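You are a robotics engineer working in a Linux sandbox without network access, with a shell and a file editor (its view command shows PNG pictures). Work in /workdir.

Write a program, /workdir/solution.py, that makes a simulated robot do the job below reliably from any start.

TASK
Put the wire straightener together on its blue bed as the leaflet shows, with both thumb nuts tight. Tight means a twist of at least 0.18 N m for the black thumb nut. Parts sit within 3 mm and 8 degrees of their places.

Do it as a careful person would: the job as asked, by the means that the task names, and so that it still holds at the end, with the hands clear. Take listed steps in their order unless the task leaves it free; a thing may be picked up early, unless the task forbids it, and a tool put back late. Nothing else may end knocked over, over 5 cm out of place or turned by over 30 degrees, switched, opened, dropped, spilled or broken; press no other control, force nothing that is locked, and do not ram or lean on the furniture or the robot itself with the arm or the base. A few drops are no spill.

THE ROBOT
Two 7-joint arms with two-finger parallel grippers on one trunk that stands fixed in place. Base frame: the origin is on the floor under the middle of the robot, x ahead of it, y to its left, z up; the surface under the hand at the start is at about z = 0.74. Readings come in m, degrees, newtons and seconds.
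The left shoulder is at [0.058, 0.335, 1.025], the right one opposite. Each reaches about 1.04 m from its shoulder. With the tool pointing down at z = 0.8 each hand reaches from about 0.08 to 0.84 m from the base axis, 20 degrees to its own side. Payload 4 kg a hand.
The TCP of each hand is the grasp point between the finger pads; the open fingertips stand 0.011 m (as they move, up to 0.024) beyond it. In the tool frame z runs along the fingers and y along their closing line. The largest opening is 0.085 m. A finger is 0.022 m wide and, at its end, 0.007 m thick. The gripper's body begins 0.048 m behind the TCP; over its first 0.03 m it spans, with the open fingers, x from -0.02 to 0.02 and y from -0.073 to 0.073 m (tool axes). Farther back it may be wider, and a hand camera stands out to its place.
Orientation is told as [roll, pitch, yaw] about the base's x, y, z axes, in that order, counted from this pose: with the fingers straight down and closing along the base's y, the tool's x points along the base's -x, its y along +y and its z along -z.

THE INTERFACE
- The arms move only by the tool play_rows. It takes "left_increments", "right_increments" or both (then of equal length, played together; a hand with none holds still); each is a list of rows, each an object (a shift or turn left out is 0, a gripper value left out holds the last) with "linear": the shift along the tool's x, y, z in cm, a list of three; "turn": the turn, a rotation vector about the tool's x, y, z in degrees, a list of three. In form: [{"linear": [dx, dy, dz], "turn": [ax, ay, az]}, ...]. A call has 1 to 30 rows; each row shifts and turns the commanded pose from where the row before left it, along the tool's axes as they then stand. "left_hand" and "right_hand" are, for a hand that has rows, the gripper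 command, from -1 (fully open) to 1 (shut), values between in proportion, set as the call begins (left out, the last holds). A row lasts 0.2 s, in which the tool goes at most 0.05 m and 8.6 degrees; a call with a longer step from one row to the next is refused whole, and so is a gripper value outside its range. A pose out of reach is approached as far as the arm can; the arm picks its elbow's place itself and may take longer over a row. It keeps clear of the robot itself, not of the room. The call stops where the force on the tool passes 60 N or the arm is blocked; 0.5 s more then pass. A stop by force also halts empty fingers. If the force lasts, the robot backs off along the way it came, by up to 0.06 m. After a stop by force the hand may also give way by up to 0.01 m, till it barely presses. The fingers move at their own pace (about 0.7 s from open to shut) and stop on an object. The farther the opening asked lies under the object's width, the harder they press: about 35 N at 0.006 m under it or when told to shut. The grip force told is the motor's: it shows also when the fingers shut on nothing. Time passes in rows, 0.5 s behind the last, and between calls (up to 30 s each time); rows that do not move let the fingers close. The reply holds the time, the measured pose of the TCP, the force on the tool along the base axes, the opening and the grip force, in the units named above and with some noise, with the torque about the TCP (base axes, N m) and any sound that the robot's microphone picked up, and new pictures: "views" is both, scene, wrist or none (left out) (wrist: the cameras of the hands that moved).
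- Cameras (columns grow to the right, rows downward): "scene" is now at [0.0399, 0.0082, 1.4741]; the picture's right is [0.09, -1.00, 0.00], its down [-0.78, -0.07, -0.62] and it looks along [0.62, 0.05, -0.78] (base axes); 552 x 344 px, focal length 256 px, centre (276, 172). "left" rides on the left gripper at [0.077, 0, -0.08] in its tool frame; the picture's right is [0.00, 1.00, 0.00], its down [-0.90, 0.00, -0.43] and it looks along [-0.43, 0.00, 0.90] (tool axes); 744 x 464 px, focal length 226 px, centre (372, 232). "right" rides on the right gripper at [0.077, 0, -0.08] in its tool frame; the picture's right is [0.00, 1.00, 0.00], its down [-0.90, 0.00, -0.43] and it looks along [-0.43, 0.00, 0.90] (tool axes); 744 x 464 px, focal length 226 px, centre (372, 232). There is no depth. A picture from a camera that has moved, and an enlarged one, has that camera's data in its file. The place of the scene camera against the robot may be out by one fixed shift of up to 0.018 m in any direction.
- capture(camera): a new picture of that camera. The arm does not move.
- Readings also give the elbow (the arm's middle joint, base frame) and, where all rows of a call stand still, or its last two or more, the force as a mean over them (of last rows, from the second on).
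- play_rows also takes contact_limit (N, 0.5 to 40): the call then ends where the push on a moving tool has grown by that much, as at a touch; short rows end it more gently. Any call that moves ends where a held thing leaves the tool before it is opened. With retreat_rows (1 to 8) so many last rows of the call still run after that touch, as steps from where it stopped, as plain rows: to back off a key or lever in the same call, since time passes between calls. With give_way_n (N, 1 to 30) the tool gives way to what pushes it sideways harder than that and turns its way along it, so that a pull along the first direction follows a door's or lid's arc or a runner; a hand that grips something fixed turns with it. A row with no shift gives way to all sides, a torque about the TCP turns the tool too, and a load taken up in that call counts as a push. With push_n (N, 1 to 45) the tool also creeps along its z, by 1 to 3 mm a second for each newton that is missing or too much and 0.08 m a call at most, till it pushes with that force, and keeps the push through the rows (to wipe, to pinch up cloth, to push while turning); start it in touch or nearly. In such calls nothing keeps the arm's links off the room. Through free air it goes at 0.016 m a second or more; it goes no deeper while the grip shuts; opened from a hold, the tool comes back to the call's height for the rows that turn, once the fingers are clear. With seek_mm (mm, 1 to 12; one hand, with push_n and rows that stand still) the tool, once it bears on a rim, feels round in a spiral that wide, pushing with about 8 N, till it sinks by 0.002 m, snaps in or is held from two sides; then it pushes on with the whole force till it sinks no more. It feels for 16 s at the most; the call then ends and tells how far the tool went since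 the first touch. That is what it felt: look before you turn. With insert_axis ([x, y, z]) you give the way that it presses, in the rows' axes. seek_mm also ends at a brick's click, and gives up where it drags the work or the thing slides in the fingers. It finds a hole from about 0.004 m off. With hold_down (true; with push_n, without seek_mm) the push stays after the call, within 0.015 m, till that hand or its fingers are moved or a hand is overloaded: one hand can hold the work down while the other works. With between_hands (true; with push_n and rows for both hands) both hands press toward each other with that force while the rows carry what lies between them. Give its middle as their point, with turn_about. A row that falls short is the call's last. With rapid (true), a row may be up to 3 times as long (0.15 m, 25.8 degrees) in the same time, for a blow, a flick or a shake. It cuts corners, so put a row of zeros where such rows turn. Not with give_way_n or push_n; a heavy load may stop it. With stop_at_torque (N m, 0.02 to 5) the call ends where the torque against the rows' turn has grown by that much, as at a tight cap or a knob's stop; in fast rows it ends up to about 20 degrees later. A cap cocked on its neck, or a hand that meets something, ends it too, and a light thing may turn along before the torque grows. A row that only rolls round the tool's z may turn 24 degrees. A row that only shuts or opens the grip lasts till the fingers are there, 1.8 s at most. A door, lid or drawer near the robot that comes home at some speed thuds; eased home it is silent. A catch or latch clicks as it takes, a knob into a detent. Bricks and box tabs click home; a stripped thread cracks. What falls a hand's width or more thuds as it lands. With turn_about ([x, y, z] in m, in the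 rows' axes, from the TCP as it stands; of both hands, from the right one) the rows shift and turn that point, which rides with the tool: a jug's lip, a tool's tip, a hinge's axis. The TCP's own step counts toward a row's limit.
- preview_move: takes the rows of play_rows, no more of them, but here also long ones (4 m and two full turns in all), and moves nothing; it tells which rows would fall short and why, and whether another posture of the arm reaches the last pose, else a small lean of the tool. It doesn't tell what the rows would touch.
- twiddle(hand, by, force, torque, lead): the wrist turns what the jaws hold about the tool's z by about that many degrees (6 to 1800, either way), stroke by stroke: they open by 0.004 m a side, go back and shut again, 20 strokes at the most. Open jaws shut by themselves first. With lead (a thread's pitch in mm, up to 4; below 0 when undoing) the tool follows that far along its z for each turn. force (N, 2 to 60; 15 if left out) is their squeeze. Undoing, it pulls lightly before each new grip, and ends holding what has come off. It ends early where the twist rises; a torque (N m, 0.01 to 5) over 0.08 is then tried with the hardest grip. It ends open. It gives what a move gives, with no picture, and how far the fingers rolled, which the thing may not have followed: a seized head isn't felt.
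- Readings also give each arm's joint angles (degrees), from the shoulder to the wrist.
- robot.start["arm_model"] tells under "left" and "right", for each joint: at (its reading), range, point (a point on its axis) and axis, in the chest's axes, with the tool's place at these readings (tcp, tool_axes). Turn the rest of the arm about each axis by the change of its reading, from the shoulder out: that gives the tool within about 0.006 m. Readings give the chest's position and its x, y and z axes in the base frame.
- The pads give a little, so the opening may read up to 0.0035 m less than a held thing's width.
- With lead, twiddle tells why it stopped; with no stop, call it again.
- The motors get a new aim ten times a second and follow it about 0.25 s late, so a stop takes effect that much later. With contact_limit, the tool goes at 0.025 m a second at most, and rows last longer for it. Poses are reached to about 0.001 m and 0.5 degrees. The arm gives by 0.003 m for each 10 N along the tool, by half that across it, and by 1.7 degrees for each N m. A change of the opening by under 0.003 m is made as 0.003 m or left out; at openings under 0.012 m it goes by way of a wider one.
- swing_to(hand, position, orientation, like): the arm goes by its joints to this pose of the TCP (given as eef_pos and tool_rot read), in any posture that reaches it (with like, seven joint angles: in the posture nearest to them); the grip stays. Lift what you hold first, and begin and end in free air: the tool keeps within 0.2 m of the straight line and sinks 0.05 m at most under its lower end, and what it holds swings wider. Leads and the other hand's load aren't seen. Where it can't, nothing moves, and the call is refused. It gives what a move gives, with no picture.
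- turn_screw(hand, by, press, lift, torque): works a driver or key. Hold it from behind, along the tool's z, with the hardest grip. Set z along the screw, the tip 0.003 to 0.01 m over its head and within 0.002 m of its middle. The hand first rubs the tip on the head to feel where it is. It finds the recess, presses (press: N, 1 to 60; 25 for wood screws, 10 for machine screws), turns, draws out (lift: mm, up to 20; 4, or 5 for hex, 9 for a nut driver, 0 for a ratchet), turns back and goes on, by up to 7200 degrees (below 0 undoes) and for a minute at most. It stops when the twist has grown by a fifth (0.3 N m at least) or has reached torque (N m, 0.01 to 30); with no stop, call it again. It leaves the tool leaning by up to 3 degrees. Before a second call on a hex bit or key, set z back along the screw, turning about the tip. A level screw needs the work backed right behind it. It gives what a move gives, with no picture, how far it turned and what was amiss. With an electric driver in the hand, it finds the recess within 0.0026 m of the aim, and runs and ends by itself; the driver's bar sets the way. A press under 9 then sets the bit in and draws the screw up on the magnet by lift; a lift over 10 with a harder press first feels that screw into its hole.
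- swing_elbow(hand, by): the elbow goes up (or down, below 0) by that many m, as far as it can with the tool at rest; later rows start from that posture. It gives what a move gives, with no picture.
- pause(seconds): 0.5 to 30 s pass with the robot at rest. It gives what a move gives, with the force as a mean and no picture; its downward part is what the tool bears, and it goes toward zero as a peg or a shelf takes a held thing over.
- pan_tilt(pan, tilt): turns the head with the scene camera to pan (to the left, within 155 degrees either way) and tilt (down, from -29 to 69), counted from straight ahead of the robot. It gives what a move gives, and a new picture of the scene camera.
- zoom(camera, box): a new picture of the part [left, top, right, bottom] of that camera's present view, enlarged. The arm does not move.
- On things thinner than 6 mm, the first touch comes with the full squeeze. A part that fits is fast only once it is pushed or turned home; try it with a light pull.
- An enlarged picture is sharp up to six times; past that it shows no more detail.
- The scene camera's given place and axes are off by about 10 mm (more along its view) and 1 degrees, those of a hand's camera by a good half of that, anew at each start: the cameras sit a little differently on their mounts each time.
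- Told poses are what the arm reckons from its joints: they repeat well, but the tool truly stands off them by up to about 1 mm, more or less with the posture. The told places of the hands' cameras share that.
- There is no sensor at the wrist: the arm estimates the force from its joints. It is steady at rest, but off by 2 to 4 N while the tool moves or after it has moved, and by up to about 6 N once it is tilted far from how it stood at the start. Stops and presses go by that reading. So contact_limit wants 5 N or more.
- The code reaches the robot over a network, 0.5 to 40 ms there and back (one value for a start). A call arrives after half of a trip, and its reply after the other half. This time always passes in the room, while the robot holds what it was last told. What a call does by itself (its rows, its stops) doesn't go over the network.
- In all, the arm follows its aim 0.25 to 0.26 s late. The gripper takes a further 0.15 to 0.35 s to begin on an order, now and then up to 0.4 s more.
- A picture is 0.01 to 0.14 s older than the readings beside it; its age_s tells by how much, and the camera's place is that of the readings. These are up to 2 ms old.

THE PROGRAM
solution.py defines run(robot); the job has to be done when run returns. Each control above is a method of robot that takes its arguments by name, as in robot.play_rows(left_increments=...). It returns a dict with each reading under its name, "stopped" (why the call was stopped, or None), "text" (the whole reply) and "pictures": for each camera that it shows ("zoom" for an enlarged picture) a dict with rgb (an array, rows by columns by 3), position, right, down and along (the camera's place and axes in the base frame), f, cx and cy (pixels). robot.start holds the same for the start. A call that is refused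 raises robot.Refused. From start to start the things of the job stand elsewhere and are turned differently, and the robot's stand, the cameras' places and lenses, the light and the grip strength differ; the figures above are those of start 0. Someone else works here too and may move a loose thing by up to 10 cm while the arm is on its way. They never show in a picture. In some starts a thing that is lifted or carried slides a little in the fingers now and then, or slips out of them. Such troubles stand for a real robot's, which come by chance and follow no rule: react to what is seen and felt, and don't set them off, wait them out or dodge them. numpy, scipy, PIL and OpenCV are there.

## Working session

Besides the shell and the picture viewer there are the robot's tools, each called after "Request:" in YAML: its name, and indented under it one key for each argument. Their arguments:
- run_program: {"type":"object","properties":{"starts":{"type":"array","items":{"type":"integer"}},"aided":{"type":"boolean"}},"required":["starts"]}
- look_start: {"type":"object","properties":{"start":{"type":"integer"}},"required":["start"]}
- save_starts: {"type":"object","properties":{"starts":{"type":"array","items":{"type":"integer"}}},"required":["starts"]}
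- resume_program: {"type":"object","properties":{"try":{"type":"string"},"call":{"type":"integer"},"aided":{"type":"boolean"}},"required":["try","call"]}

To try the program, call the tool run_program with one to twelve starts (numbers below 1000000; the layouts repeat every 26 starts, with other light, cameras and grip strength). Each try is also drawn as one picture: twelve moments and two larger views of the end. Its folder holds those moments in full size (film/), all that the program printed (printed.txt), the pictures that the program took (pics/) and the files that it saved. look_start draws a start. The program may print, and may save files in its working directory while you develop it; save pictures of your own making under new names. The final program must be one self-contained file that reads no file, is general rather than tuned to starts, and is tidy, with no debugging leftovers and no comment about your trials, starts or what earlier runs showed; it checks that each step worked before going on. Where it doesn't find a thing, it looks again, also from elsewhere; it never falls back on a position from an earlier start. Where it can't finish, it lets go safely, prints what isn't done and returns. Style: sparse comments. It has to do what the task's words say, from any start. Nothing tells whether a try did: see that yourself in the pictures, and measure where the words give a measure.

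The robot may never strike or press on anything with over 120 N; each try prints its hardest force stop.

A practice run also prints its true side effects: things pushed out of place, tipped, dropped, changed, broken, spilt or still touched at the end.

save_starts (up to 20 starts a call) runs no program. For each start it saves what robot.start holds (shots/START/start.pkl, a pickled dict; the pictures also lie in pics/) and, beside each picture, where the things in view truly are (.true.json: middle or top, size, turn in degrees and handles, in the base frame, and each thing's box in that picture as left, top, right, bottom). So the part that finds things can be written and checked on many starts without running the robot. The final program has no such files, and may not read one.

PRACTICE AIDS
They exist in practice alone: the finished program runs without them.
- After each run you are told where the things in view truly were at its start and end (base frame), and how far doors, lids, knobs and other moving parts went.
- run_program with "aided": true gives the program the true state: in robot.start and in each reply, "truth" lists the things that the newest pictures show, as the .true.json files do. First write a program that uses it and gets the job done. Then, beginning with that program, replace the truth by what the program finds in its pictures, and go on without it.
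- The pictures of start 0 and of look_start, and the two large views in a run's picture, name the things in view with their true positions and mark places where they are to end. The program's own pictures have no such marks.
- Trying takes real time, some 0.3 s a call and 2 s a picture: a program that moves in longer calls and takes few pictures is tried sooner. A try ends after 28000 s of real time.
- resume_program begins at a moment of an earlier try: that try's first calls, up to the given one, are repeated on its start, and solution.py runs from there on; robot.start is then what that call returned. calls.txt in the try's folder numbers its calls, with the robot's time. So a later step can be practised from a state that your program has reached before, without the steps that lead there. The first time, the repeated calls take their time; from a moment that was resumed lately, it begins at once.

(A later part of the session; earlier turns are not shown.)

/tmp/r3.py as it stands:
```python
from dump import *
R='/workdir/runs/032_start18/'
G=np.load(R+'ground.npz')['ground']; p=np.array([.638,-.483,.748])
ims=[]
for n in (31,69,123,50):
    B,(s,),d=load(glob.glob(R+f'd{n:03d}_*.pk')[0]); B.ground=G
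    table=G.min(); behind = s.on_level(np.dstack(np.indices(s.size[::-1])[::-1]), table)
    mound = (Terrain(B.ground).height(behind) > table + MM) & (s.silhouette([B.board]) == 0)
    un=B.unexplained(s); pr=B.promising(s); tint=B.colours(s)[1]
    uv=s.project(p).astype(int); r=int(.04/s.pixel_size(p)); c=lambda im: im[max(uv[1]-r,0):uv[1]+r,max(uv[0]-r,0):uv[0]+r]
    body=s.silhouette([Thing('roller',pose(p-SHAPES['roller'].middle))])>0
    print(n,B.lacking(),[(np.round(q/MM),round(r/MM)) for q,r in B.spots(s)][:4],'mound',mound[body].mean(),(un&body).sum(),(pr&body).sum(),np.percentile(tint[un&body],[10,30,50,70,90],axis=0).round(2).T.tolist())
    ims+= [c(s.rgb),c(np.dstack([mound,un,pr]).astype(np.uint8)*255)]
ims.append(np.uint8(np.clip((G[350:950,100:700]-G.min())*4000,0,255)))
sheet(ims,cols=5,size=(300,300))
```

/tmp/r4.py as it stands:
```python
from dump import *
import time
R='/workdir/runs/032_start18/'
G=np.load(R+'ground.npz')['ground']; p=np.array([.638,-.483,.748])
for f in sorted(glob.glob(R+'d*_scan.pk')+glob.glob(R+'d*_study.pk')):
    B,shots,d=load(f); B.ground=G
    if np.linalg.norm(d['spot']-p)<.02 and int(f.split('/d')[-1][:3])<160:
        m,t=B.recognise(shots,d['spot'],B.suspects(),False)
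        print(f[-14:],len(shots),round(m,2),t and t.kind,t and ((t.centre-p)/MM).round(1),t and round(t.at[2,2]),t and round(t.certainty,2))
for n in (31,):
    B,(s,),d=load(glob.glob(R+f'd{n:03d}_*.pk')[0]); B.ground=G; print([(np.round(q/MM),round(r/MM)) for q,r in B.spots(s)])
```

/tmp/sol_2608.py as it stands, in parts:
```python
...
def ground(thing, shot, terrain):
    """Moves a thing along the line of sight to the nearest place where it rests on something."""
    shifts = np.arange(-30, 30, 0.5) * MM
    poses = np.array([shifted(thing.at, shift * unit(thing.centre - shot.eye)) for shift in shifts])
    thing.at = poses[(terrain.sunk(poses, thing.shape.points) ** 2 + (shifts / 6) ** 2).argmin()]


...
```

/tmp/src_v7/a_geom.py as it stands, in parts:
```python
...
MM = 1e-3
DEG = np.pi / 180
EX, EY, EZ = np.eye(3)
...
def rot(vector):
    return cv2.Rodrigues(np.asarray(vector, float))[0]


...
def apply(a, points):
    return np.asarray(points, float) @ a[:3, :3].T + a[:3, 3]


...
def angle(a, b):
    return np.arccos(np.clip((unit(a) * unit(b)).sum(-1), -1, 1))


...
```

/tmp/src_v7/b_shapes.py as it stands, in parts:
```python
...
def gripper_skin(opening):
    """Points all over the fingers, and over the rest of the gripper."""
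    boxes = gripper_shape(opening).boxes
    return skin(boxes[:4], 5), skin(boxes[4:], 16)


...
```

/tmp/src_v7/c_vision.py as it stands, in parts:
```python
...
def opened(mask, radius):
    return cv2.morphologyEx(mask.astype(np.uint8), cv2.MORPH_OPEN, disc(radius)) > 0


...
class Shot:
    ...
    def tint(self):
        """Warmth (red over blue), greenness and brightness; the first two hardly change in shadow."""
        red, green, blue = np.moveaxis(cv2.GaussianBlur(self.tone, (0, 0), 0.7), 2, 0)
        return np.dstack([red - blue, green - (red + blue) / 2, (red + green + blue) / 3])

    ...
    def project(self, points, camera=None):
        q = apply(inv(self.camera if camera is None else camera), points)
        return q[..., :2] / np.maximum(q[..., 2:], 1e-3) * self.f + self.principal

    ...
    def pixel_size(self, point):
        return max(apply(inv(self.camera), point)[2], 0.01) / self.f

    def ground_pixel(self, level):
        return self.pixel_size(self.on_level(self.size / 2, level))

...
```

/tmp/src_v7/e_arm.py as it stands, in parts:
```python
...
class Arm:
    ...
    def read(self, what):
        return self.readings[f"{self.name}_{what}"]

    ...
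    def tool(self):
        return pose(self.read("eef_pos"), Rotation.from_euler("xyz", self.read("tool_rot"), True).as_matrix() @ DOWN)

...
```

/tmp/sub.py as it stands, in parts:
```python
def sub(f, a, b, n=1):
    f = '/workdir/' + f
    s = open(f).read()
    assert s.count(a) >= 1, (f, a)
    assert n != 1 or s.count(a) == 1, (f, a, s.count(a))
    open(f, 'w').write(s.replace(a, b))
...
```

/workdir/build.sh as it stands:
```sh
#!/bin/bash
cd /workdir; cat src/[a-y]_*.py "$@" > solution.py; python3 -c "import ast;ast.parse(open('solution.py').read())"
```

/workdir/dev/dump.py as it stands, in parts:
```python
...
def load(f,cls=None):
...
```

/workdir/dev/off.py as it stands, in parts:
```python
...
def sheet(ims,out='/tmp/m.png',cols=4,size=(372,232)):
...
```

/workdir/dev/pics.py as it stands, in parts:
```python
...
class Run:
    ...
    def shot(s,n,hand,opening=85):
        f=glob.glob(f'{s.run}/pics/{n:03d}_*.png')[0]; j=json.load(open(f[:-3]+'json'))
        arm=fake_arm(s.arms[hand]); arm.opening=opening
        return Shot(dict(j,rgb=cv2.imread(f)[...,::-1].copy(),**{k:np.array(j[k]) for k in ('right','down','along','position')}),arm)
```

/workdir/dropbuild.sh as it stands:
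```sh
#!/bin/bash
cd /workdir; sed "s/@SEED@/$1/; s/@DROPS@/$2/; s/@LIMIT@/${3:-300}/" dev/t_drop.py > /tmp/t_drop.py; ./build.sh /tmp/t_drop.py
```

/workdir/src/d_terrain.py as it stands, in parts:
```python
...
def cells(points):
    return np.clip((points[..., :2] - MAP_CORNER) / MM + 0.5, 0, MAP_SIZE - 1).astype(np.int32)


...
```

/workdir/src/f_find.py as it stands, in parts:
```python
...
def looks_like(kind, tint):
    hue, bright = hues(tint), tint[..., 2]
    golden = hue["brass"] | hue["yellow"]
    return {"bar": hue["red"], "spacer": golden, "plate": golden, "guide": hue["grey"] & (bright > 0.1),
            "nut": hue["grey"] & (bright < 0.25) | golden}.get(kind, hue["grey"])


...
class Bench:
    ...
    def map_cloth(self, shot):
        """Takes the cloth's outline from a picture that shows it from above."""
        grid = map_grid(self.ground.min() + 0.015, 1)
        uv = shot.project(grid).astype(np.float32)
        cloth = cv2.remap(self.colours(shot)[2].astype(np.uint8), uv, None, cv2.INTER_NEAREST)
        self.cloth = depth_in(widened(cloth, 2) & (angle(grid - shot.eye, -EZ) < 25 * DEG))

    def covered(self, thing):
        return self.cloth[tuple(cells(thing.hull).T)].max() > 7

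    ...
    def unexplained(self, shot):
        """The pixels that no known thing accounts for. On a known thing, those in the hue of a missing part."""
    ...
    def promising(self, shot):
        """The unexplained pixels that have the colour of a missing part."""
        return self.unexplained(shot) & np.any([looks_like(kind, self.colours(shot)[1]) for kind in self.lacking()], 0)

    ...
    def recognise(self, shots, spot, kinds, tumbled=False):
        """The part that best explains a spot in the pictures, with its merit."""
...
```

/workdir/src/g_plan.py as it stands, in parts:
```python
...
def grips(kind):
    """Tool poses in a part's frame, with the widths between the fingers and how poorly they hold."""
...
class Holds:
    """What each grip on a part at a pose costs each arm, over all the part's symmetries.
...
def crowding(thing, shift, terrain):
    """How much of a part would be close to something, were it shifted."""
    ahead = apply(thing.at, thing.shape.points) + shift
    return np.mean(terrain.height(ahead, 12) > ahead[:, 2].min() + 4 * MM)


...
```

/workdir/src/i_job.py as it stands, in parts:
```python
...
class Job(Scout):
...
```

```bash
cd /workdir && cat src/a_geom.py src/b_shapes.py; cat dev/t_drop.py dev/t_resume.py
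```

```text
"""Assembles the wire straightener on its blue bed, step by step as the leaflet shows.

Poses are 4x4 matrices in metres; the shapes of the parts are written in millimetres.
"""
import collections
import contextlib
import copy
import functools
import itertools

import cv2
import numpy as np
from scipy.optimize import least_squares
from scipy.spatial.transform import Rotation

MM = 1e-3
DEG = np.pi / 180
EX, EY, EZ = np.eye(3)
HANDS = ("left", "right")
def log(*a): print(*[np.round(np.asarray(x, float), 2).tolist() if isinstance(x, (np.ndarray, np.floating, float)) else x for x in a], file=open('log.txt', 'a'))


# ---------------------------------------------------------------- geometry

def rot(vector):
    return cv2.Rodrigues(np.asarray(vector, float))[0]


def rotvec(matrix):
    return Rotation.from_matrix(matrix[:3, :3]).as_rotvec()


def pose(position=(0, 0, 0), rotation=None):
    out = np.eye(4)
    out[:3, 3] = position
    if rotation is not None:
        out[:3, :3] = rotation
    return out


def inv(a):
    return pose(-a[:3, :3].T @ a[:3, 3], a[:3, :3].T)


def apply(a, points):
    return np.asarray(points, float) @ a[:3, :3].T + a[:3, 3]


def shifted(a, offset):
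    return pose(a[:3, 3] + offset, a[:3, :3])


def nudged(a, twist):
    """Shifts a pose by twist[:3] and turns it by twist[3:] about its own origin."""
    return pose(a[:3, 3] + twist[:3], rot(twist[3:6]) @ a[:3, :3])


def twist_between(a, b):
    return np.r_[b[:3, 3] - a[:3, 3], rotvec(b @ inv(a))]


def about(a, point, rotation):
    """Turns a pose about a point."""
    return pose(point + rotation @ (a[:3, 3] - point), rotation @ a[:3, :3])


def unit(v):
    return v / (np.linalg.norm(v, axis=-1, keepdims=True) + 1e-12)


def angle(a, b):
    return np.arccos(np.clip((unit(a) * unit(b)).sum(-1), -1, 1))


def turn_between(a, b):
    return np.arccos(np.clip(((a[..., :3, :3] * b[..., :3, :3]).sum((-1, -2)) - 1) / 2, -1, 1))


def align(a, b):
    """The least rotation that takes direction a to direction b."""
    axis = np.cross(a, b)
    if np.linalg.norm(axis) < 1e-6:
        axis = np.cross(a, EX if abs(unit(a)[0]) < 0.9 else EY)
    return rot(unit(axis) * angle(a, b))


def wrap(a):
    return (a + np.pi) % (2 * np.pi) - np.pi


# ---------------------------------------------------------------- shapes

class Shape:
    """A solid of boxes and upright cylinders, with the edges that a camera can see on it."""

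    def __init__(self, spacing=1.5):
        self.spacing = spacing
        self.boxes = np.zeros((0, 6))
        self.cylinders = np.zeros((0, 5))
        self.barrels = np.zeros((0, 4))
        self.points = np.zeros((0, 3))
        self.tangents = np.zeros((0, 3))
        self.pieces = []

    def hull(self):
        return np.vstack(self.pieces)

    def middle(self):
        return (self.hull.min(0) + self.hull.max(0)) / 2

    def radius(self):
        return np.linalg.norm(self.hull - self.middle, axis=1).max()

    def _steps(self, length, least=2):
        n = max(least, int(round(length / self.spacing)))
        return (np.arange(n) + 0.5) / n

    def _edge(self, points, tangents):
        self.points = np.vstack([self.points, points * MM])
        self.tangents = np.vstack([self.tangents, np.broadcast_to(tangents, points.shape)])

    def line(self, a, b):
        a, b = np.array(a, float), np.array(b, float)
        self._edge(a + np.outer(0.04 + 0.92 * self._steps(np.linalg.norm(b - a)), b - a), unit(b - a))

    def ring(self, centre, radius, u=EX, v=EY):
        t = 2 * np.pi * self._steps(2 * np.pi * radius, 16)[:, None]
        self._edge(centre + radius * (np.cos(t) * u + np.sin(t) * v), np.cos(t) * v - np.sin(t) * u)

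    def box(self, a, b, edges=True, round_off=0.0):
        low, high = np.minimum(a, b) + round_off, np.maximum(a, b) - round_off
        self.boxes = np.vstack([self.boxes, np.r_[low + high, high - low] * MM / 2])
        corners = np.array(list(itertools.product(*zip(low, high))), float)
        self.pieces.append(corners * MM)
        for p, q in itertools.combinations(corners, 2):
            if edges and np.count_nonzero(p - q) == 1:
                self.line(p, q)

    def cylinder(self, x, y, radius, bottom, top, sides=True):
        self.cylinders = np.vstack([self.cylinders, np.array([x, y, radius, bottom, top]) * MM])
        t = np.arange(48) * np.pi / 12
        self.pieces.append(np.c_[x + radius * np.cos(t), y + radius * np.sin(t), np.repeat([bottom, top], 24)] * MM)
        if sides:
            z = bottom + (top - bottom) * self._steps(top - bottom)
            self.barrels = np.vstack([self.barrels, np.c_[x + 0 * z, y + 0 * z, z, radius + 0 * z] * MM])

    def hides(self, points, eye, grow):
        """Which lines of sight from the points to the eye pass through the solid, grown by a margin."""
        p, d = points[:, None], (eye - points)[:, None] + 1e-12
        half = self.boxes[:, 3:] + grow
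        a, b = (self.boxes[:, :3] - half - p) / d, (self.boxes[:, :3] + half - p) / d
        hidden = (np.maximum(np.minimum(a, b).max(2), 0) < np.minimum(np.maximum(a, b).min(2), 1)).any(1)
        c = self.cylinders
        if len(c):
            off, flat = p[..., :2] - c[:, :2], d[..., :2]
            square = (flat ** 2).sum(2)
            mid = -(off * flat).sum(2) / square
            span = np.sqrt(np.maximum(mid ** 2 - ((off ** 2).sum(2) - (c[:, 2] + grow) ** 2) / square, 0))
            a, b = (c[:, 3] - grow - p[..., 2]) / d[..., 2], (c[:, 4] + grow - p[..., 2]) / d[..., 2]
            enter = np.maximum(np.maximum(mid - span, np.minimum(a, b)), 0)
            hidden |= (enter < np.minimum(np.minimum(mid + span, np.maximum(a, b)), 1)).any(1)
        return hidden

    def edges(self, eye):
        """Points on all edges and on the outlines of the cylinders as seen from the eye, with their tangents."""
        b = self.barrels
        toward = eye[:2] - b[:, :2]
        lean = np.arccos(np.minimum(b[:, 3] / (np.linalg.norm(toward, axis=1) + 1e-9), 1))
        t = np.arctan2(toward[:, 1], toward[:, 0])
        sides = [b[:, :3] + b[:, 3:] * np.c_[np.cos(a), np.sin(a), 0 * a] for a in (t - lean, t + lean)]
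        return np.vstack([self.points] + sides), np.vstack([self.tangents, np.tile(EZ, (2 * len(b), 1))])

    def shows(self, points, tangents, eye):
        return ~self.hides(points, eye, -0.06 * MM) & (np.abs((unit(eye - points) * tangents).sum(1)) < 0.95)

    def distance(self, points):
        p, c = points[:, None], self.cylinders
        round_gap = np.stack([np.linalg.norm(p[..., :2] - c[:, :2], axis=2) - c[:, 2],
                              np.maximum(c[:, 3] - p[..., 2], p[..., 2] - c[:, 4])], 2)
        best = np.full(len(points), np.inf)
        for gap in (np.abs(p - self.boxes[:, :3]) - self.boxes[:, 3:], round_gap):
            if gap.size:
                signed = np.linalg.norm(np.maximum(gap, 0), axis=2) + np.minimum(gap.max(2), 0)
                best = np.minimum(best, signed.min(1))
        return best


def add_pin(shape, x, y, radius, bottom, top, chamfer):
    shape.cylinder(x, y, radius, bottom, top - chamfer)
    shape.cylinder(x, y, radius - chamfer, top - chamfer, top, sides=False)
    for z, r in ((top, radius - chamfer), (top - chamfer, radius), (bottom, radius)):
        shape.ring((x, y, z), r)


def add_wall(shape, a, b, outward, thickness, height, chamfer):
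    a, b, outward = (np.r_[v, 0.0] for v in (a, b, outward))
    shape.box(a, b + outward * thickness + EZ * (height - chamfer), edges=False)
    shape.box(a + outward * chamfer, b + outward * thickness + EZ * height, edges=False)
    for out, z in ((0, 0), (0, height - chamfer), (chamfer, height), (thickness, height), (thickness, 0)):
        shape.line(a + outward * out + EZ * z, b + outward * out + EZ * z)


def add_bush(shape, radius, bottom, top, bore, ends=(-1, 1), chamfer=0.6):
    """A chamfered disc on the z axis, with the mouth of its bore at the given ends."""
    shape.cylinder(0, 0, radius, bottom + chamfer, top - chamfer)
    shape.cylinder(0, 0, radius - chamfer, bottom, top, sides=False)
    for end, z in ((-1, bottom), (1, top)):
        shape.ring((0, 0, z - end * chamfer), radius)
        if end in ends:
            shape.ring((0, 0, z), radius - chamfer)
            shape.ring((0, 0, z - 0.05 * end * chamfer), bore)


BOARD_SIZE, BED_SIZE = np.array([320, 880, 18]), np.array([112, 250, 17.5])
PINS = [(17, -50), (17, 0), (17, 50)]
POSTS = [(-17, -81), (17, 81)]
POST_TOP, STUD_TOP = 26.5, 42.5


def pins_shape():
    s = Shape(3)
    for x, y in PINS:
        add_pin(s, x, y, 3.97, 0, 26.1, 1.2)
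    for x, y in POSTS:
        s.cylinder(x, y, 6.97, 0, POST_TOP)
        s.cylinder(x, y, 3, POST_TOP, STUD_TOP - 1)
        for z, r in ((0, 6.97), (POST_TOP, 6.97), (STUD_TOP, 2)):
            s.ring((x, y, z), r)
    return s


def bed_shape():
    """The bed's frame lies in the middle of its top face; x points from the bar's slot to the fixed pins."""
    s = pins_shape()
    s.box(BED_SIZE * (-0.5, -0.5, -1), BED_SIZE * (0.5, 0.5, 0), round_off=0.35)
    for side, j in itertools.product((-1, 1), repeat=2):
        add_wall(s, (-41.3, 25 * side + 10.45 * j), (-4.7, 25 * side + 10.45 * j), (0, j), 3.1, 5, 1)
        add_wall(s, (-10.3, 110 * side + 6.35 * j), (10.3, 110 * side + 6.35 * j), (0, j), 3.1, 9, 1.2)
        add_wall(s, (10.3 * j, 110 * side - 6.35), (10.3 * j, 110 * side + 6.35), (j, 0), 3.1, 9, 1.2)
    for side in (-1, 1):
        add_wall(s, (-4.7, 25 * side - 10.45), (-4.7, 25 * side + 10.45), (1, 0), 3.1, 5, 1)
        add_wall(s, (-49.2, 40.45 * side), (-37.6, 40.45 * side), (0, side), 4.05, 6, 1)
    add_wall(s, (-49.2, -40.45), (-49.2, 40.45), (-1, 0), 4.05, 6, 1)
    return s


def part_shapes():
    """Each part's frame lies in the middle of its underside, with z up as it is fitted."""
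    s = {name: Shape(1.2) for name in ("block", "spacer", "roller", "guide", "nut")}
    s.update(bar=Shape(2.5), plate=Shape(4))
    s["block"].box((-18, -10, 0), (18, 10, 10), round_off=0.22)
    add_pin(s["block"], 6.2, 0, 3.97, 9.8, 26, 1.2)
    s["bar"].box((-3.5, -40, 0), (3.5, 40, 26), round_off=0.12)
    add_bush(s["spacer"], 7.97, 0, 10, 4.55)
    add_bush(s["roller"], 15.95, 0, 5, 4.55, ends=(-1,))
    add_bush(s["roller"], 15.95, 9, 14, 4.55, ends=(1,))
    s["roller"].cylinder(0, 0, 13.5, 5, 9, sides=False)
    s["guide"].box((-10, -6, 0), (10, 6, 30), round_off=0.22)
    add_bush(s["nut"], 12.96, 3.6, 16, 3.6, ends=(1,))
    add_bush(s["nut"], 8, 0, 4.2, 3.5, ends=(-1,))
    s["plate"].box((-27.95, -93.9, 0), (27.95, 93.9, 6))
    for side in (-1, 1):
        s["guide"].ring((0, 5.78 * side, 17), 1.9, EX, EZ)
    for (x, y), z in itertools.product(POSTS, (0, 6)):
        s["plate"].ring((x, y, z), 3.65)
    return s


def finger_tip(opening):
    """How far the fingertips stand beyond the TCP (mm) at an opening (mm)."""
    return np.sqrt(57.15 ** 2 - (opening / 2 - 4.9) ** 2) - 32.5


def gripper_shape(opening):
    """The first four boxes are the fingers; the last two hold the camera."""
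    s, half, tip = Shape(), opening / 2, finger_tip(opening)
    for x, y0, y1, z0, z1 in ((11, half, half + 7.2, tip - 37.5, tip),
                              (7.5, half + 7, half + 12.3, tip - 38, tip - 4.5),
                              (19.5, half, half + 14, tip - 52, tip - 37),
                              (14, half + 14, half + 31, tip - 56, tip - 42),
                              (19.5, max(half - 17, 0), min(half + 42, 74), -55, tip - 52)):
        for side in (-1, 1):
            s.box((-x, side * y0, z0), (x, side * y1, z1), edges=False)
    for low, high in (((-20, -74, -100), (20, 74, -48)), ((-60, -21, -124), (-20, 21, -83)),
                      ((-39, -39, -200), (39, 39, -98)), ((36, -14, -126), (96, 14, -84)),
                      ((30, -49, -175), (74, 49, -132))):
        s.box(low, high, edges=False)
    return s


def skin(boxes, spacing):
    points = []
    for box in boxes:
        steps = [np.linspace(-1, 1, int(np.ceil(2 * half / (spacing * MM))) + 1) for half in box[3:]]
        grid = np.stack(np.meshgrid(*steps), -1).reshape(-1, 3)
        points.append(box[:3] + box[3:] * grid[np.abs(grid).max(1) == 1])
    return np.vstack(points)


@functools.cache
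def gripper_skin(opening):
    """Points all over the fingers, and over the rest of the gripper."""
    boxes = gripper_shape(opening).boxes
    return skin(boxes[:4], 5), skin(boxes[4:], 16)


def slab(size):
    """A box whose frame lies in the middle of its top face."""
    s = Shape(8)
    s.box(np.multiply(size, (-0.5, -0.5, -1)), np.multiply(size, (0.5, 0.5, 0)))
    return s


SHAPES = dict(part_shapes(), bed=bed_shape(), pins=pins_shape(), heap=slab(BED_SIZE), board=slab(BOARD_SIZE),
              top=slab(BOARD_SIZE * (1, 1, 0)), support=slab((80, 13, 12)))
ROUND = ("spacer", "roller", "nut")
FLIPPABLE = ("spacer", "roller", "bar")


@functools.cache
def symmetries(kind):
    """The poses, in a part's own frame, that leave it as it is."""
    turns = range(0, 360, 15 if kind in ROUND else 360 if kind == "block" else 180)
    flips = (0, 180) if kind in FLIPPABLE else (0,)
    return np.array([about(pose(), SHAPES[kind].middle, rot(EZ * turn * DEG) @ rot(EY * flip * DEG))
                     for flip in flips for turn in turns])


class Thing:
    def __init__(self, kind, at, shape=None, tumbled=False):
        self.kind, self.at, self.shape = kind, at, shape or SHAPES[kind]
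        self.tumbled, self.certainty = tumbled, 0.0

    @property
    def centre(self):
        return apply(self.at, self.shape.middle)

    @property
    def hull(self):
        return apply(self.at, self.shape.hull)

    def hides(self, points, eye, grow=0.5 * MM):
        rays = unit(points - eye)
        off = self.centre - eye
        near = off @ off - (rays @ off) ** 2 < (self.shape.radius + 2 * grow) ** 2
        if near.any():
            back = inv(self.at)
            near[near] = self.shape.hides(apply(back, points[near]), apply(back, eye), grow)
        return near


import pickle
SEED, DROPS = @SEED@, @DROPS@
def pack(shot):
    return dict(rgb=shot.rgb, told=shot.told, f=shot.f, principal=shot.principal, hand=shot.arm.name, opening=shot.opening_then,
                mount=shot.arm.mount, bracket=shot.arm.bracket, truth=shot.truth)
_snap = Arm.snap
def snap2(self, points=None):
    shot = _snap(self, points)
    self.readings["snaps"] = self.readings.get("snaps", 0) + 1
    if self.readings["snaps"] == @LIMIT@:
        raise Trouble("too many pictures")
    shot.truth, shot.opening_then = self.readings.get("truth"), self.opening
    return shot
Arm.snap = snap2
def thing_data(t):
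    return (t.kind, t.at, t.tumbled, t.certainty)


_measure = Load.measure
def measure2(self, shot, others):
    JOB.dump("hand", shots=[pack(shot)], held=self.held, width=self.width, thing=thing_data(self.thing))
    return _measure(self, shot, others)
Load.measure = measure2


class Dropper(Job):
    def survey(self):
        super().survey()
        np.savez_compressed("ground.npz", ground=self.ground, datums=[self.datums[a] for a in self.arms], mounts=[a.mount for a in self.arms])
    count = 0
    def state(self):
        return dict(bed=self.bed.at, board=self.board.at, loose=[thing_data(t) for t in self.loose], supports=[thing_data(t) for t in self.supports], seats=[(STEPS.index(s), thing_data(t)) for s, t in self.seats.items()])
    def dump(self, tag, **data):
        self.count += 1
        pickle.dump(dict(self.state(), **data), open(f"d{self.count:03d}_{tag}.pk", "wb"))
        log("  dump", self.count, tag)
    def recognise(self, shots, spot, kinds, tumbled=False):
        out = super().recognise(shots, spot, kinds, tumbled)
        if len(shots) == 1:
            self.dump("scan", shots=[pack(s) for s in shots], spot=spot, kinds=kinds)
        if tumbled:
            self.dump("study", shots=[pack(s) for s in shots], spot=spot, kinds=kinds)
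        return out
    def refit(self, thing, shot):
        self.dump("refit", shots=[pack(shot)], thing=self.loose.index(thing))
        return super().refit(thing, shot)
    def spots(self, shot):
        out = super().spots(shot)
        if not hasattr(shot, "dumped"):
            shot.dumped = True
            self.dump("spots", shots=[pack(shot)], found=out)
        return out
    def jostle(self, thing):
        self.dump("jostle", thing=self.loose.index(thing), readings={k: v for k, v in self.arms[0].readings.items() if k != "pictures"})
        return super().jostle(thing)
    def insert(self, step, move):
        index = STEPS.index(step)
        if index in DROPS and index not in self.dropped:
            self.dropped.add(index)
            load, arm, rng = self.load, self.load.arm, self.rng
            points = apply(load.held, np.vstack([load.thing.shape.hull, load.thing.shape.points]))
            hover = load.tool_for(shifted(move.at, EZ * (step.entry + 5) * MM))
            mode = rng.choice(["hover", "route", "anywhere"], p=(0.25, 0.45, 0.3))
            if mode == "hover":
                hover = shifted(hover, np.r_[rng.normal(0, 1.5, 2), 0] * MM)
            elif mode == "anywhere":
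                hover = shifted(hover, np.r_[(apply(self.bed.at, rng.uniform(-1, 1, 3) * (0.055, 0.11, 0)) - move.at[:3, 3])[:2], 0.02])
            for other in self.arms:
                if other is not arm:
                    self.park(other)
            self.parked.discard(arm)
            poses = arm.route(hover, self.skyline(), points)
            over = [k for k, p in enumerate(poses) if self.over_bed((p @ load.held)[:3, 3], 0.012)] or [len(poses) - 1]
            k = rng.choice(over) if mode == "route" else len(poses) - 1
            if arm.follow(poses[:k + 1]) and load.present:
                log("  FAKE DROP", mode, (inv(self.bed.at) @ arm.tool @ load.held)[:3, 3] / MM)
                arm.grip(load.width + 6)
                arm.grip(0)
                if load.present:
                    log("  still held")
                if not load.present and mode != "hover" and k < len(poses) - 1:
                    return self.lose()
        return super().insert(step, move)
    def tighten(self, step):
        self.tight.add(step) if DROPS else super().tighten(step)


def run(robot):
    global JOB
    JOB = job = Dropper(robot)
    job.dropped, job.rng = set(), np.random.default_rng([SEED, int(1e4 * robot.start["left_eef_pos"][0])])
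    try:
        job.assemble()
    except Trouble as trouble:
        print("Stopped:", trouble)
    job.withdraw()
    log("END", job.arms[0].readings["time"], job.arms[0].readings["snaps"], "pending", len(job.pending(STEPS)))


RUN, DUMP, START = "/workdir/runs/@RUN@", "@DUMP@", @START@
def run(robot):
    import glob, types, os
    global JOB
    start = pickle.load(open(f"/workdir/shots/{START}/start.pkl", "rb"))
    JOB = job = Dropper(types.SimpleNamespace(start=start))
    job.dropped, job.rng = set(), np.random.default_rng(SEED)
    job.arms[0].readings.update(robot.start)
    for arm in job.arms:
        arm.robot, arm.aim = robot, arm.tool
    d = pickle.load(open(glob.glob(f"{RUN}/{DUMP}_*.pk")[0], "rb"))
    def mk(t):
        thing = Thing(t[0], t[1], tumbled=t[2]); thing.certainty = t[3]
        return thing
    job.bed, job.board, job.datums = Thing("bed", d["bed"]), Thing("board", d["board"]), {a: d["bed"] for a in job.arms}
    job.loose, job.seats = [mk(t) for t in d["loose"]], {STEPS[i]: mk(t) for i, t in d["seats"]}
    if os.path.exists(RUN + "/ground.npz"):
        g = np.load(RUN + "/ground.npz")
        job.ground, job.datums = g["ground"], dict(zip(job.arms, g["datums"]))
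        for arm, mount in zip(job.arms, g["mounts"]):
            arm.mount = mount
    else:
        wides = []
        for f in sorted(glob.glob(RUN + "/d*_spots.pk")):
            e = pickle.load(open(f, "rb"))["shots"][0]
            arm = job.arms[HANDS.index(e["hand"])]; arm.mount = e["mount"]; T = e["told"]
            if e["f"] < 300 and len(wides) < 3:
                wides.append(Shot(dict(rgb=e["rgb"], right=T[:3, 0], down=T[:3, 1], along=T[:3, 2], position=T[:3, 3], f=e["f"], cx=e["principal"][0] + .5, cy=e["principal"][1] + .5), types.SimpleNamespace(mount=e["mount"], bracket=e["bracket"], opening=85)))
        job.ground = map_ground(wides, job.board)
    job.survey = lambda: None
    try:
        job.assemble()
    except Trouble as trouble:
        print("Stopped:", trouble)
    job.withdraw()
    log("END", job.arms[0].readings["time"], job.arms[0].readings["snaps"], "pending", len(job.pending(STEPS)))
```

```bash
cd /workdir && ./dropbuild.sh 1 "()" && /tmp/py /tmp/r3.py; cat dev/dump.py | head -60; cat /tmp/py
```

```text
31 ['spacer', 'nut'] [] mound 0.0 3907 2563 [[-0.37, -0.36, -0.29, -0.08, 0.06], [-0.0, 0.0, 0.01, 0.16, 0.22], [-0.18, 0.03, 0.1, 0.14, 0.56]]
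69 ['nut'] [(array([ 638., -478.,  747.]), 10), (array([ 526., -546.,  747.]), 6)] mound 0.0 3645 3490 [[-0.42, -0.4, -0.23, 0.37, 0.46], [0.02, 0.03, 0.04, 0.22, 0.27], [-0.54, -0.28, -0.23, -0.09, 0.28]]
123 ['nut'] [(array([ 637., -477.,  747.]), 6)] mound 0.0 2182 2058 [[-0.42, -0.41, -0.28, 0.25, 0.39], [-0.01, -0.01, 0.01, 0.16, 0.22], [-0.09, 0.03, 0.09, 0.19, 0.54]]
50 ['nut'] [(array([ 646., -114.,  765.]), 60), (array([633.,  13., 783.]), 21), (array([654., -99., 783.]), 11), (array([ 638., -478.,  747.]), 10)] mound 0.0 82 44 [[-0.24, -0.03, 0.06, 0.16, 0.35], [0.01, 0.07, 0.11, 0.15, 0.21], [-0.01, 0.11, 0.19, 0.33, 0.44]]
from off import *
KIND={'slide block':'block','white wire guide':'guide','brass spacer':'spacer','grooved roller':'roller','red setting bar':'bar','yellow keeper plate':'plate','black thumb nut':'nut'}
def mk(d):
    t=Thing(d[0],d[1],tumbled=d[2]); t.certainty=d[3]; return t
def load(f,cls=None):
    d=pickle.load(open(f,'rb'))
    B=Bench(); B.bed=Thing('bed',d['bed']); B.board=Thing('board',d['board']); B.ground[:]=B.board.hull[:,2].min()
    B.loose=[mk(t) for t in d['loose']]; B.seats={STEPS[i]:mk(t) for i,t in d['seats']}
    B.supports=[mk(t) for t in d.get('supports',())]
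    shots=[]
    for e in d.get('shots',()):
        s=shot_of(e,fake_arm(e)); s.truth=e['truth']; shots.append(s)
    return B,shots,d
#!/bin/bash
PYTHONPATH=/workdir/dev:$PYTHONPATH exec python3 "$@"
```

```bash
cd /workdir && cat dev/off.py | head -60; ls /tmp/*.png | tail -5
```

```text
"""offline access to the program's code and to logged shots"""
import pickle,glob,sys,os,types,numpy as np
src=''.join(open(f).read() for f in sorted(glob.glob('/workdir/src/[a-y]_*.py')))
open('/tmp/sol_%d.py'%os.getpid(),'w').write(src)
exec(compile(src,'/tmp/sol_%d.py'%os.getpid(),'exec'))
def fake_arm(m):
    return types.SimpleNamespace(name=m['hand'],mount=m['mount'],bracket=m['bracket'],opening=85)
def shot_of(e,arm):
    arm.opening=e['opening']; T=e['told']
    return Shot(dict(rgb=e['rgb'],right=T[:3,0],down=T[:3,1],along=T[:3,2],position=T[:3,3],f=e['f'],cx=e['principal'][0]+.5,cy=e['principal'][1]+.5),arm)
def load_log(f,arms=None):
    log=pickle.load(open(f,'rb'))
    arms=arms or {e['hand']:fake_arm(e) for e in log if e['tag']=='mount'}
    for e in log:
        if 'rgb' in e: e['shot']=shot_of(e,arms[e['hand']])
    return log,arms
def draw(shot,things,others=(),color=(0,255,0),img=None):
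    img=shot.rgb.copy() if img is None else img
    for t in things:
        for u,v in shot.outline(t,others)[1]: cv2.circle(img,(int(round(u*4)),int(round(v*4))),4,color,-1,cv2.LINE_AA,2)
    return img
def sheet(ims,out='/tmp/m.png',cols=4,size=(372,232)):
    W=np.zeros((size[1]*((len(ims)+cols-1)//cols),size[0]*cols,3),np.uint8)
    for k,im in enumerate(ims):
        lab=None
        if isinstance(im,tuple): im,lab=im
        im=cv2.resize(im,size,interpolation=cv2.INTER_AREA)
        if im.ndim==2: im=np.dstack([im]*3)
        if lab: cv2.putText(im,lab,(3,12),0,0.42,(255,255,0),1,cv2.LINE_AA)
        W[k//cols*size[1]:][:size[1],k%cols*size[0]:][:,:size[0]]=im
    cv2.imwrite(out,W[...,::-1])
/tmp/m.png
/tmp/m1.png
```

View /tmp/m.png

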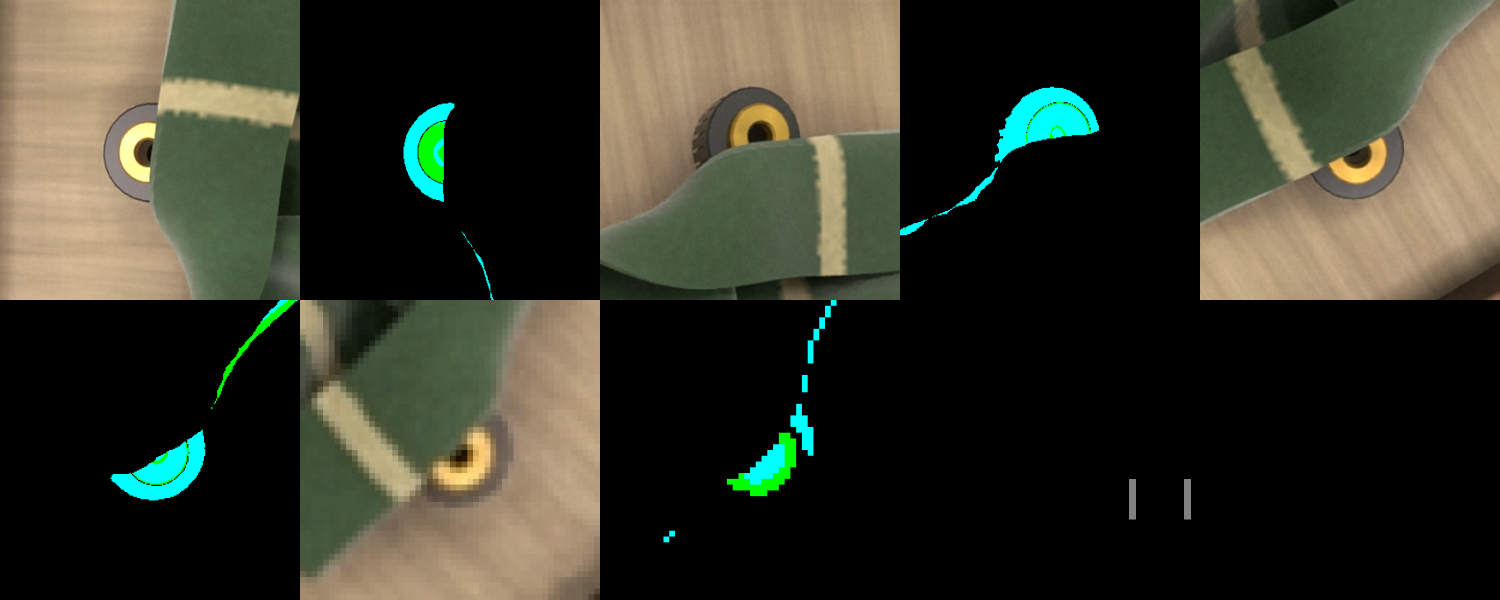

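```bash
cd /workdir && cat > /tmp/r5.py <<'EOF'
from dump import *
R='/workdir/runs/032_start18/'
G=np.load(R+'ground.npz')['ground']; p=np.array([.638,-.483,.748])
B,(shot,),d=load(glob.glob(R+f'd031_*.pk')[0]); B.ground=G
self=B
level, table = self.board.at[2, 3], self.ground.min()
pixel, footing = shot.ground_pixel(level), self.footing()
print(pixel/MM, shot.pixel_size(p)/MM, shot.project(p), shot.eye)
mask = opened(self.unexplained(shot), 2.5 * MM / pixel)
_, labels, stats, middles = cv2.connectedComponentsWithStats(mask.astype(np.uint8))
fitting = np.bincount(labels[self.promising(shot)], minlength=len(stats))
for s,m,c in zip(stats[1:],middles[1:],fitting[1:]): print(s,m,c,s[4]*(pixel/MM)**2)
sheet([shot.rgb,np.uint8(mask)*255,np.uint8(self.unexplained(shot))*255],cols=3,size=(496,310))
EOF
/tmp/py /tmp/r5.py
```

```text
0.22202843605896921 0.23306176687334954 [370.81536219 223.89860687] [ 0.6329399  -0.51880447  0.94327218]
[ 334  198   29   56 1334] [349.19190405 225.45352324] 203 65.76169964266823
```

```bash
cd /workdir && python3 - <<'EOF'
exec(open('/tmp/sub.py').read())
sub('src/f_find.py','''    golden = hue["brass"] | hue["yellow"]
''','''    golden = hue["brass"] | hue["yellow"] | (tint[..., 1] > 0.15) & (bright > 0.4)
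''')
EOF
/tmp/py /tmp/r3.py; /tmp/py /tmp/r4.py; cat /tmp/sub.py
```

```text
31 ['spacer', 'nut'] [(array([ 637., -478.,  747.]), 6)] mound 0.0 3907 3578 [[-0.37, -0.36, -0.29, -0.08, 0.06], [-0.0, 0.0, 0.01, 0.16, 0.22], [-0.18, 0.03, 0.1, 0.14, 0.56]]
69 ['nut'] [(array([ 638., -478.,  747.]), 10), (array([ 526., -546.,  747.]), 6)] mound 0.0 3645 3490 [[-0.42, -0.4, -0.23, 0.37, 0.46], [0.02, 0.03, 0.04, 0.22, 0.27], [-0.54, -0.28, -0.23, -0.09, 0.28]]
123 ['nut'] [(array([ 637., -477.,  747.]), 6)] mound 0.0 2182 2058 [[-0.42, -0.41, -0.28, 0.25, 0.39], [-0.01, -0.01, 0.01, 0.16, 0.22], [-0.09, 0.03, 0.09, 0.19, 0.54]]
50 ['nut'] [(array([ 646., -114.,  765.]), 60), (array([633.,  13., 783.]), 21), (array([654., -99., 783.]), 11), (array([ 638., -478.,  747.]), 10)] mound 0.0 82 46 [[-0.24, -0.03, 0.06, 0.16, 0.35], [0.01, 0.07, 0.11, 0.15, 0.21], [-0.01, 0.11, 0.19, 0.33, 0.44]]
8/d020_scan.pk 1 0.55 nut [-1.5  1.2  3.1] -1 0.29
8/d051_scan.pk 1 0.67 nut [-0.8 -0.5 -0.6] -1 0.35
8/d121_scan.pk 1 0.59 nut [-1.  -0.3 -0.6] -1 0.21
/d124_study.pk 2 0.55 nut [-0.7 -0.5 -0.3] -1 0.16
/d125_study.pk 3 0.38 nut [-0.8 -0.3 -0.2] -1 0.18
8/d135_scan.pk 1 0.55 nut [-1.  -0.4 -0.5] -1 0.29
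8/d152_scan.pk 1 0.55 nut [-1.5 -0.5 -0.5] -1 0.19
8/d154_scan.pk 1 0.59 nut [-0.7 -0.9 -0.5] -1 0.34
/d157_study.pk 2 0.58 nut [-0.7 -0.3 -0.3] -1 0.15
/d158_study.pk 3 0.57 nut [-0.5 -0.2 -0.3] -1 0.11
[(array([ 637., -478.,  747.]), 6)]
def sub(f, a, b, n=1):
    f = '/workdir/' + f
    s = open(f).read()
    assert s.count(a) >= 1, (f, a)
    assert n != 1 or s.count(a) == 1, (f, a, s.count(a))
    open(f, 'w').write(s.replace(a, b))
def between(f, a, b, new):
    f = '/workdir/' + f
    s = open(f).read()
    assert s.count(a) == 1, (f, a, s.count(a))
    i = s.index(a); j = s.index(b, i) if b else len(s)
    open(f, 'w').write(s[:i] + new + s[j:])
```

```bash
cd /workdir && ls runs/032_start18/*jostle* ; ls shots; cat > /tmp/r6.py <<'EOF'
from dump import *
import time
R='/workdir/runs/032_start18/'
G=np.load(R+'ground.npz')['ground']; p=np.array([.638,-.483,.748])
st=pickle.load(open(sorted(glob.glob('/workdir/shots/*/start.pkl'))[0],'rb'))
J=Job(types.SimpleNamespace(start=st))
B,(s,),d=load(glob.glob(R+f'd121_*.pk')[0]); B.ground=G
m,nut=B.recognise([s],d['spot'],['nut'])
print(m,nut.centre)
for f in sorted(glob.glob(R+'d*_spots.pk')):
    B2,(w,),d2=load(f)
    if w.f<300 and angle(nut.centre-w.eye,-EZ)<20*DEG:
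        J.bed,J.board,J.ground,J.seats,J.loose,J.supports=B.bed,B.board,G,B.seats,[nut],B.supports
        J.map_cloth(w); print(f[-16:],angle(nut.centre-w.eye,-EZ)/DEG,J.covered(nut),J.cloth[tuple(cells(nut.hull).T)].max())
        thing=nut; self=J; t=time.time()
        terrain, options = self.terrain(thing), []
        ways = [rot(EZ * heading * DEG) @ EX for heading in range(0, 360, 15)]
        way = min(ways, key=lambda way: crowding(thing, 0.022 * way, terrain))
        for brush in (0, 4, 7, 10, 14, 20, 30):
            holds = Holds(self.arms, thing.kind, thing.at, self.terrain(thing, brush), 62, brush, way)
            costs = holds.costs + grips(thing.kind)[2]
            options.append((costs.min(), holds.hold(*np.unravel_index(costs.argmin(), costs.shape)), brush))
        cost, hold, brush = min(options, key=lambda option: option[0])
        print([round(o[0], 1) for o in options], way, brush, hold.gap, hold.tool[:3,:3].T.round(2), hold.tool[:3,3],time.time()-t)
        H=terrain.layers[0]; c=cells(nut.centre)
        im=np.uint8(np.clip((H-G.min())*5000,0,255)); im=np.dstack([im]*3)
        for q in cells(nut.hull): im[q[0],q[1]]=(255,0,0)
        for q in cells(apply(hold.tool,gripper_skin(round(hold.width+2*hold.gap))[0])): im[q[0],q[1]]=(0,255,0)
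        sheet([w.rgb,im[c[0]-80:c[0]+80,c[1]-128:c[1]+128][::-1,::-1].copy()],cols=2,size=(744,464))
EOF
/tmp/py /tmp/r6.py
```

```text
runs/032_start18/d122_jostle.pk
runs/032_start18/d136_jostle.pk
runs/032_start18/d155_jostle.pk
runs/032_start18/d159_jostle.pk
runs/032_start18/d169_jostle.pk
runs/032_start18/d180_jostle.pk
runs/032_start18/d207_jostle.pk
runs/032_start18/d214_jostle.pk
runs/032_start18/d222_jostle.pk
0
1
10
11
12
2
3
4
5
6
7
8
9
0.5856570408844715 [ 0.63695015 -0.4832572   0.74737058]
18/d050_spots.pk 5.025339744931101 True 16.5907
[np.float64(inf), np.float64(9.5), np.float64(4.6), np.float64(7.6), np.float64(11.6), np.float64(17.6), np.float64(27.3)] [6.123234e-17 1.000000e+00 0.000000e+00] 7 6.0 [[ 0.03  1.   -0.  ]
 [ 1.   -0.03  0.  ]
 [ 0.   -0.   -1.  ]] [ 0.63718305 -0.47425702  0.76664216] 5.411005020141602
18/d126_spots.pk 19.45945261785603 True 17.575197
[np.float64(inf), np.float64(4.0), np.float64(4.6), np.float64(7.6), np.float64(11.6), np.float64(17.5), np.float64(27.3)] [6.123234e-17 1.000000e+00 0.000000e+00] 4 2.3 [[ 0.03  1.   -0.  ]
 [ 1.   -0.03  0.  ]
 [ 0.   -0.   -1.  ]] [ 0.6371833  -0.47425719  0.76564216] 4.209120988845825
18/d138_spots.pk 19.346517224682966 True 15.196899
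[np.float64(inf), np.float64(6.8), np.float64(5.3), np.float64(7.5), np.float64(11.5), np.float64(17.5), np.float64(27.3)] [6.123234e-17 1.000000e+00 0.000000e+00] 7 3.5 [[ 0.03  1.   -0.  ]
 [ 1.   -0.03  0.  ]
 [ 0.   -0.   -1.  ]] [ 0.6371833  -0.47425719  0.76564216] 4.745703458786011
18/d149_spots.pk 8.878974653552552 True 16.378298
[np.float64(inf), np.float64(4.0), np.float64(4.6), np.float64(7.6), np.float64(11.6), np.float64(17.5), np.float64(27.3)] [6.123234e-17 1.000000e+00 0.000000e+00] 4 2.3 [[ 0.03  1.   -0.  ]
 [ 1.   -0.03  0.  ]
 [ 0.   -0.   -1.  ]] [ 0.6371833  -0.47425719  0.76564216] 6.437532186508179
18/d173_spots.pk 5.050869382515197 True 16.0
[np.float64(inf), np.float64(9.5), np.float64(4.6), np.float64(7.6), np.float64(11.6), np.float64(17.6), np.float64(27.3)] [6.123234e-17 1.000000e+00 0.000000e+00] 7 6.0 [[ 0.03  1.   -0.  ]
 [ 1.   -0.03  0.  ]
 [ 0.   -0.   -1.  ]] [ 0.63718305 -0.47425702  0.76664216] 5.192466735839844
18/d182_spots.pk 19.42027389074298 True 18.0
[np.float64(inf), np.float64(9.5), np.float64(4.6), np.float64(7.6), np.float64(11.6), np.float64(17.5), np.float64(27.3)] [6.123234e-17 1.000000e+00 0.000000e+00] 7 6.0 [[ 0.03  1.   -0.  ]
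 [ 1.   -0.03  0.  ]
 [ 0.   -0.   -1.  ]] [ 0.63718305 -0.47425702  0.76664216] 5.54475474357605
18/d200_spots.pk 5.445022086536734 True 14.984499
[np.float64(inf), np.float64(4.1), np.float64(4.7), np.float64(7.7), np.float64(11.7), np.float64(17.6), np.float64(27.4)] [0.25881905 0.96592583 0.        ] 4 2.3 [[ 0.03  1.   -0.  ]
 [ 1.   -0.03  0.  ]
 [ 0.   -0.   -1.  ]] [ 0.6371833  -0.47425719  0.76564216] 5.389609336853027
18/d209_spots.pk 8.153354620424782 True 15.590698
[np.float64(inf), np.float64(4.0), np.float64(4.7), np.float64(7.7), np.float64(11.7), np.float64(17.7), np.float64(27.3)] [6.123234e-17 1.000000e+00 0.000000e+00] 4 2.3 [[ 0.03  1.   -0.  ]
 [ 1.   -0.03  0.  ]
 [ 0.   -0.   -1.  ]] [ 0.6371833  -0.47425719  0.76564216] 5.517717361450195
18/d216_spots.pk 15.60887214571767 True 16.984497
[np.float64(inf), np.float64(4.0), np.float64(4.6), np.float64(7.6), np.float64(11.6), np.float64(17.6), np.float64(27.3)] [6.123234e-17 1.000000e+00 0.000000e+00] 4 2.3 [[ 0.03  1.   -0.  ]
 [ 1.   -0.03  0.  ]
 [ 0.   -0.   -1.  ]] [ 0.6371833  -0.47425719  0.76564216] 5.865301132202148
```

View /tmp/m.png

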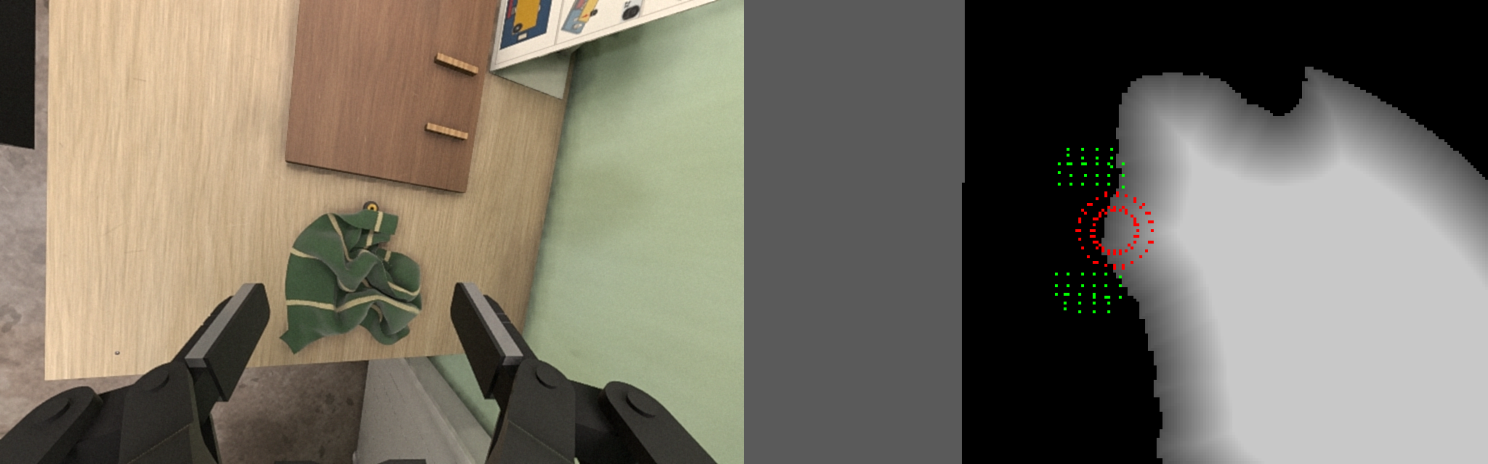

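```bash
cd /workdir && ./dropbuild.sh 1 "()" 400
```

```text
(no output)
```

Request:
run_program:
  starts: [18]

```text
start 18: the program ran to its end; ended at 1486 s after 509 calls; force stops 0; side effects: none; picture: runs/033_start18/film.png
truly, at the start (base frame, m): slide block middle [0.577, 0.199, 0.771], turned 16.0 degrees; white wire guide middle [0.552, -0.183, 0.773], turned 176.0 degrees; slide block middle [0.575, 0.341, 0.771], turned 19.0 degrees; white wire guide middle [0.566, -0.057, 0.773], turned -146.0 degrees; brass spacer middle [0.784, 0.156, 0.763], turned -62.0 degrees; brass spacer middle [0.621, 0.177, 0.763], turned 119.0 degrees; brass spacer middle [0.657, 0.375, 0.763], turned -116.0 degrees; grooved roller middle [0.748, 0.045, 0.765], turned -83.0 degrees; grooved roller middle [0.74, 0.419, 0.765], turned 62.0 degrees; grooved roller middle [0.706, 0.289, 0.765], turned -131.0 degrees; grooved roller middle [0.647, 0.271, 0.765], turned -115.0 degrees; grooved roller middle [0.626, 0.22, 0.765], turned 85.0 degrees; red setting bar middle [0.765, -0.155, 0.771], turned -175.0 degrees; yellow keeper plate middle [0.75, -0.28, 0.773], turned -90.0 degrees; black thumb nut middle [0.675, -0.272, 0.766], turned -71.0 degrees; black thumb nut middle [0.638, -0.483, 0.748], turned 70.0 degrees
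truly, at the end (base frame, m): slide block middle [0.632, -0.015, 0.788], turned -89.0 degrees; slide block middle [0.632, 0.035, 0.788], turned -90.0 degrees; white wire guide middle [0.655, 0.12, 0.79], turned -90.0 degrees; brass spacer middle [0.672, -0.04, 0.78], turned -68.0 degrees; brass spacer middle [0.672, 0.01, 0.78], turned -136.0 degrees; brass spacer middle [0.672, 0.06, 0.78], turned -102.0 degrees; grooved roller middle [0.672, -0.04, 0.792], turned -129.0 degrees; grooved roller middle [0.672, 0.06, 0.792], turned -100.0 degrees; grooved roller middle [0.639, 0.035, 0.792], turned -71.0 degrees; grooved roller middle [0.672, 0.01, 0.792], turned -103.0 degrees; grooved roller middle [0.638, -0.015, 0.792], turned -141.0 degrees; red setting bar middle [0.609, 0.009, 0.788], turned -90.0 degrees; yellow keeper plate middle [0.654, 0.009, 0.804], turned -90.0 degrees; black thumb nut middle [0.638, -0.071, 0.815], turned -85.0 degrees; black thumb nut middle [0.672, 0.091, 0.815], turned 76.0 degrees; green cloth middle [0.642, -0.612, 0.759], its own corners [[0.74, -0.693, 0.741], [0.651, -0.553, 0.744], [0.683, -0.521, 0.758], [0.51, -0.714, 0.741]], 31% lying open
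```

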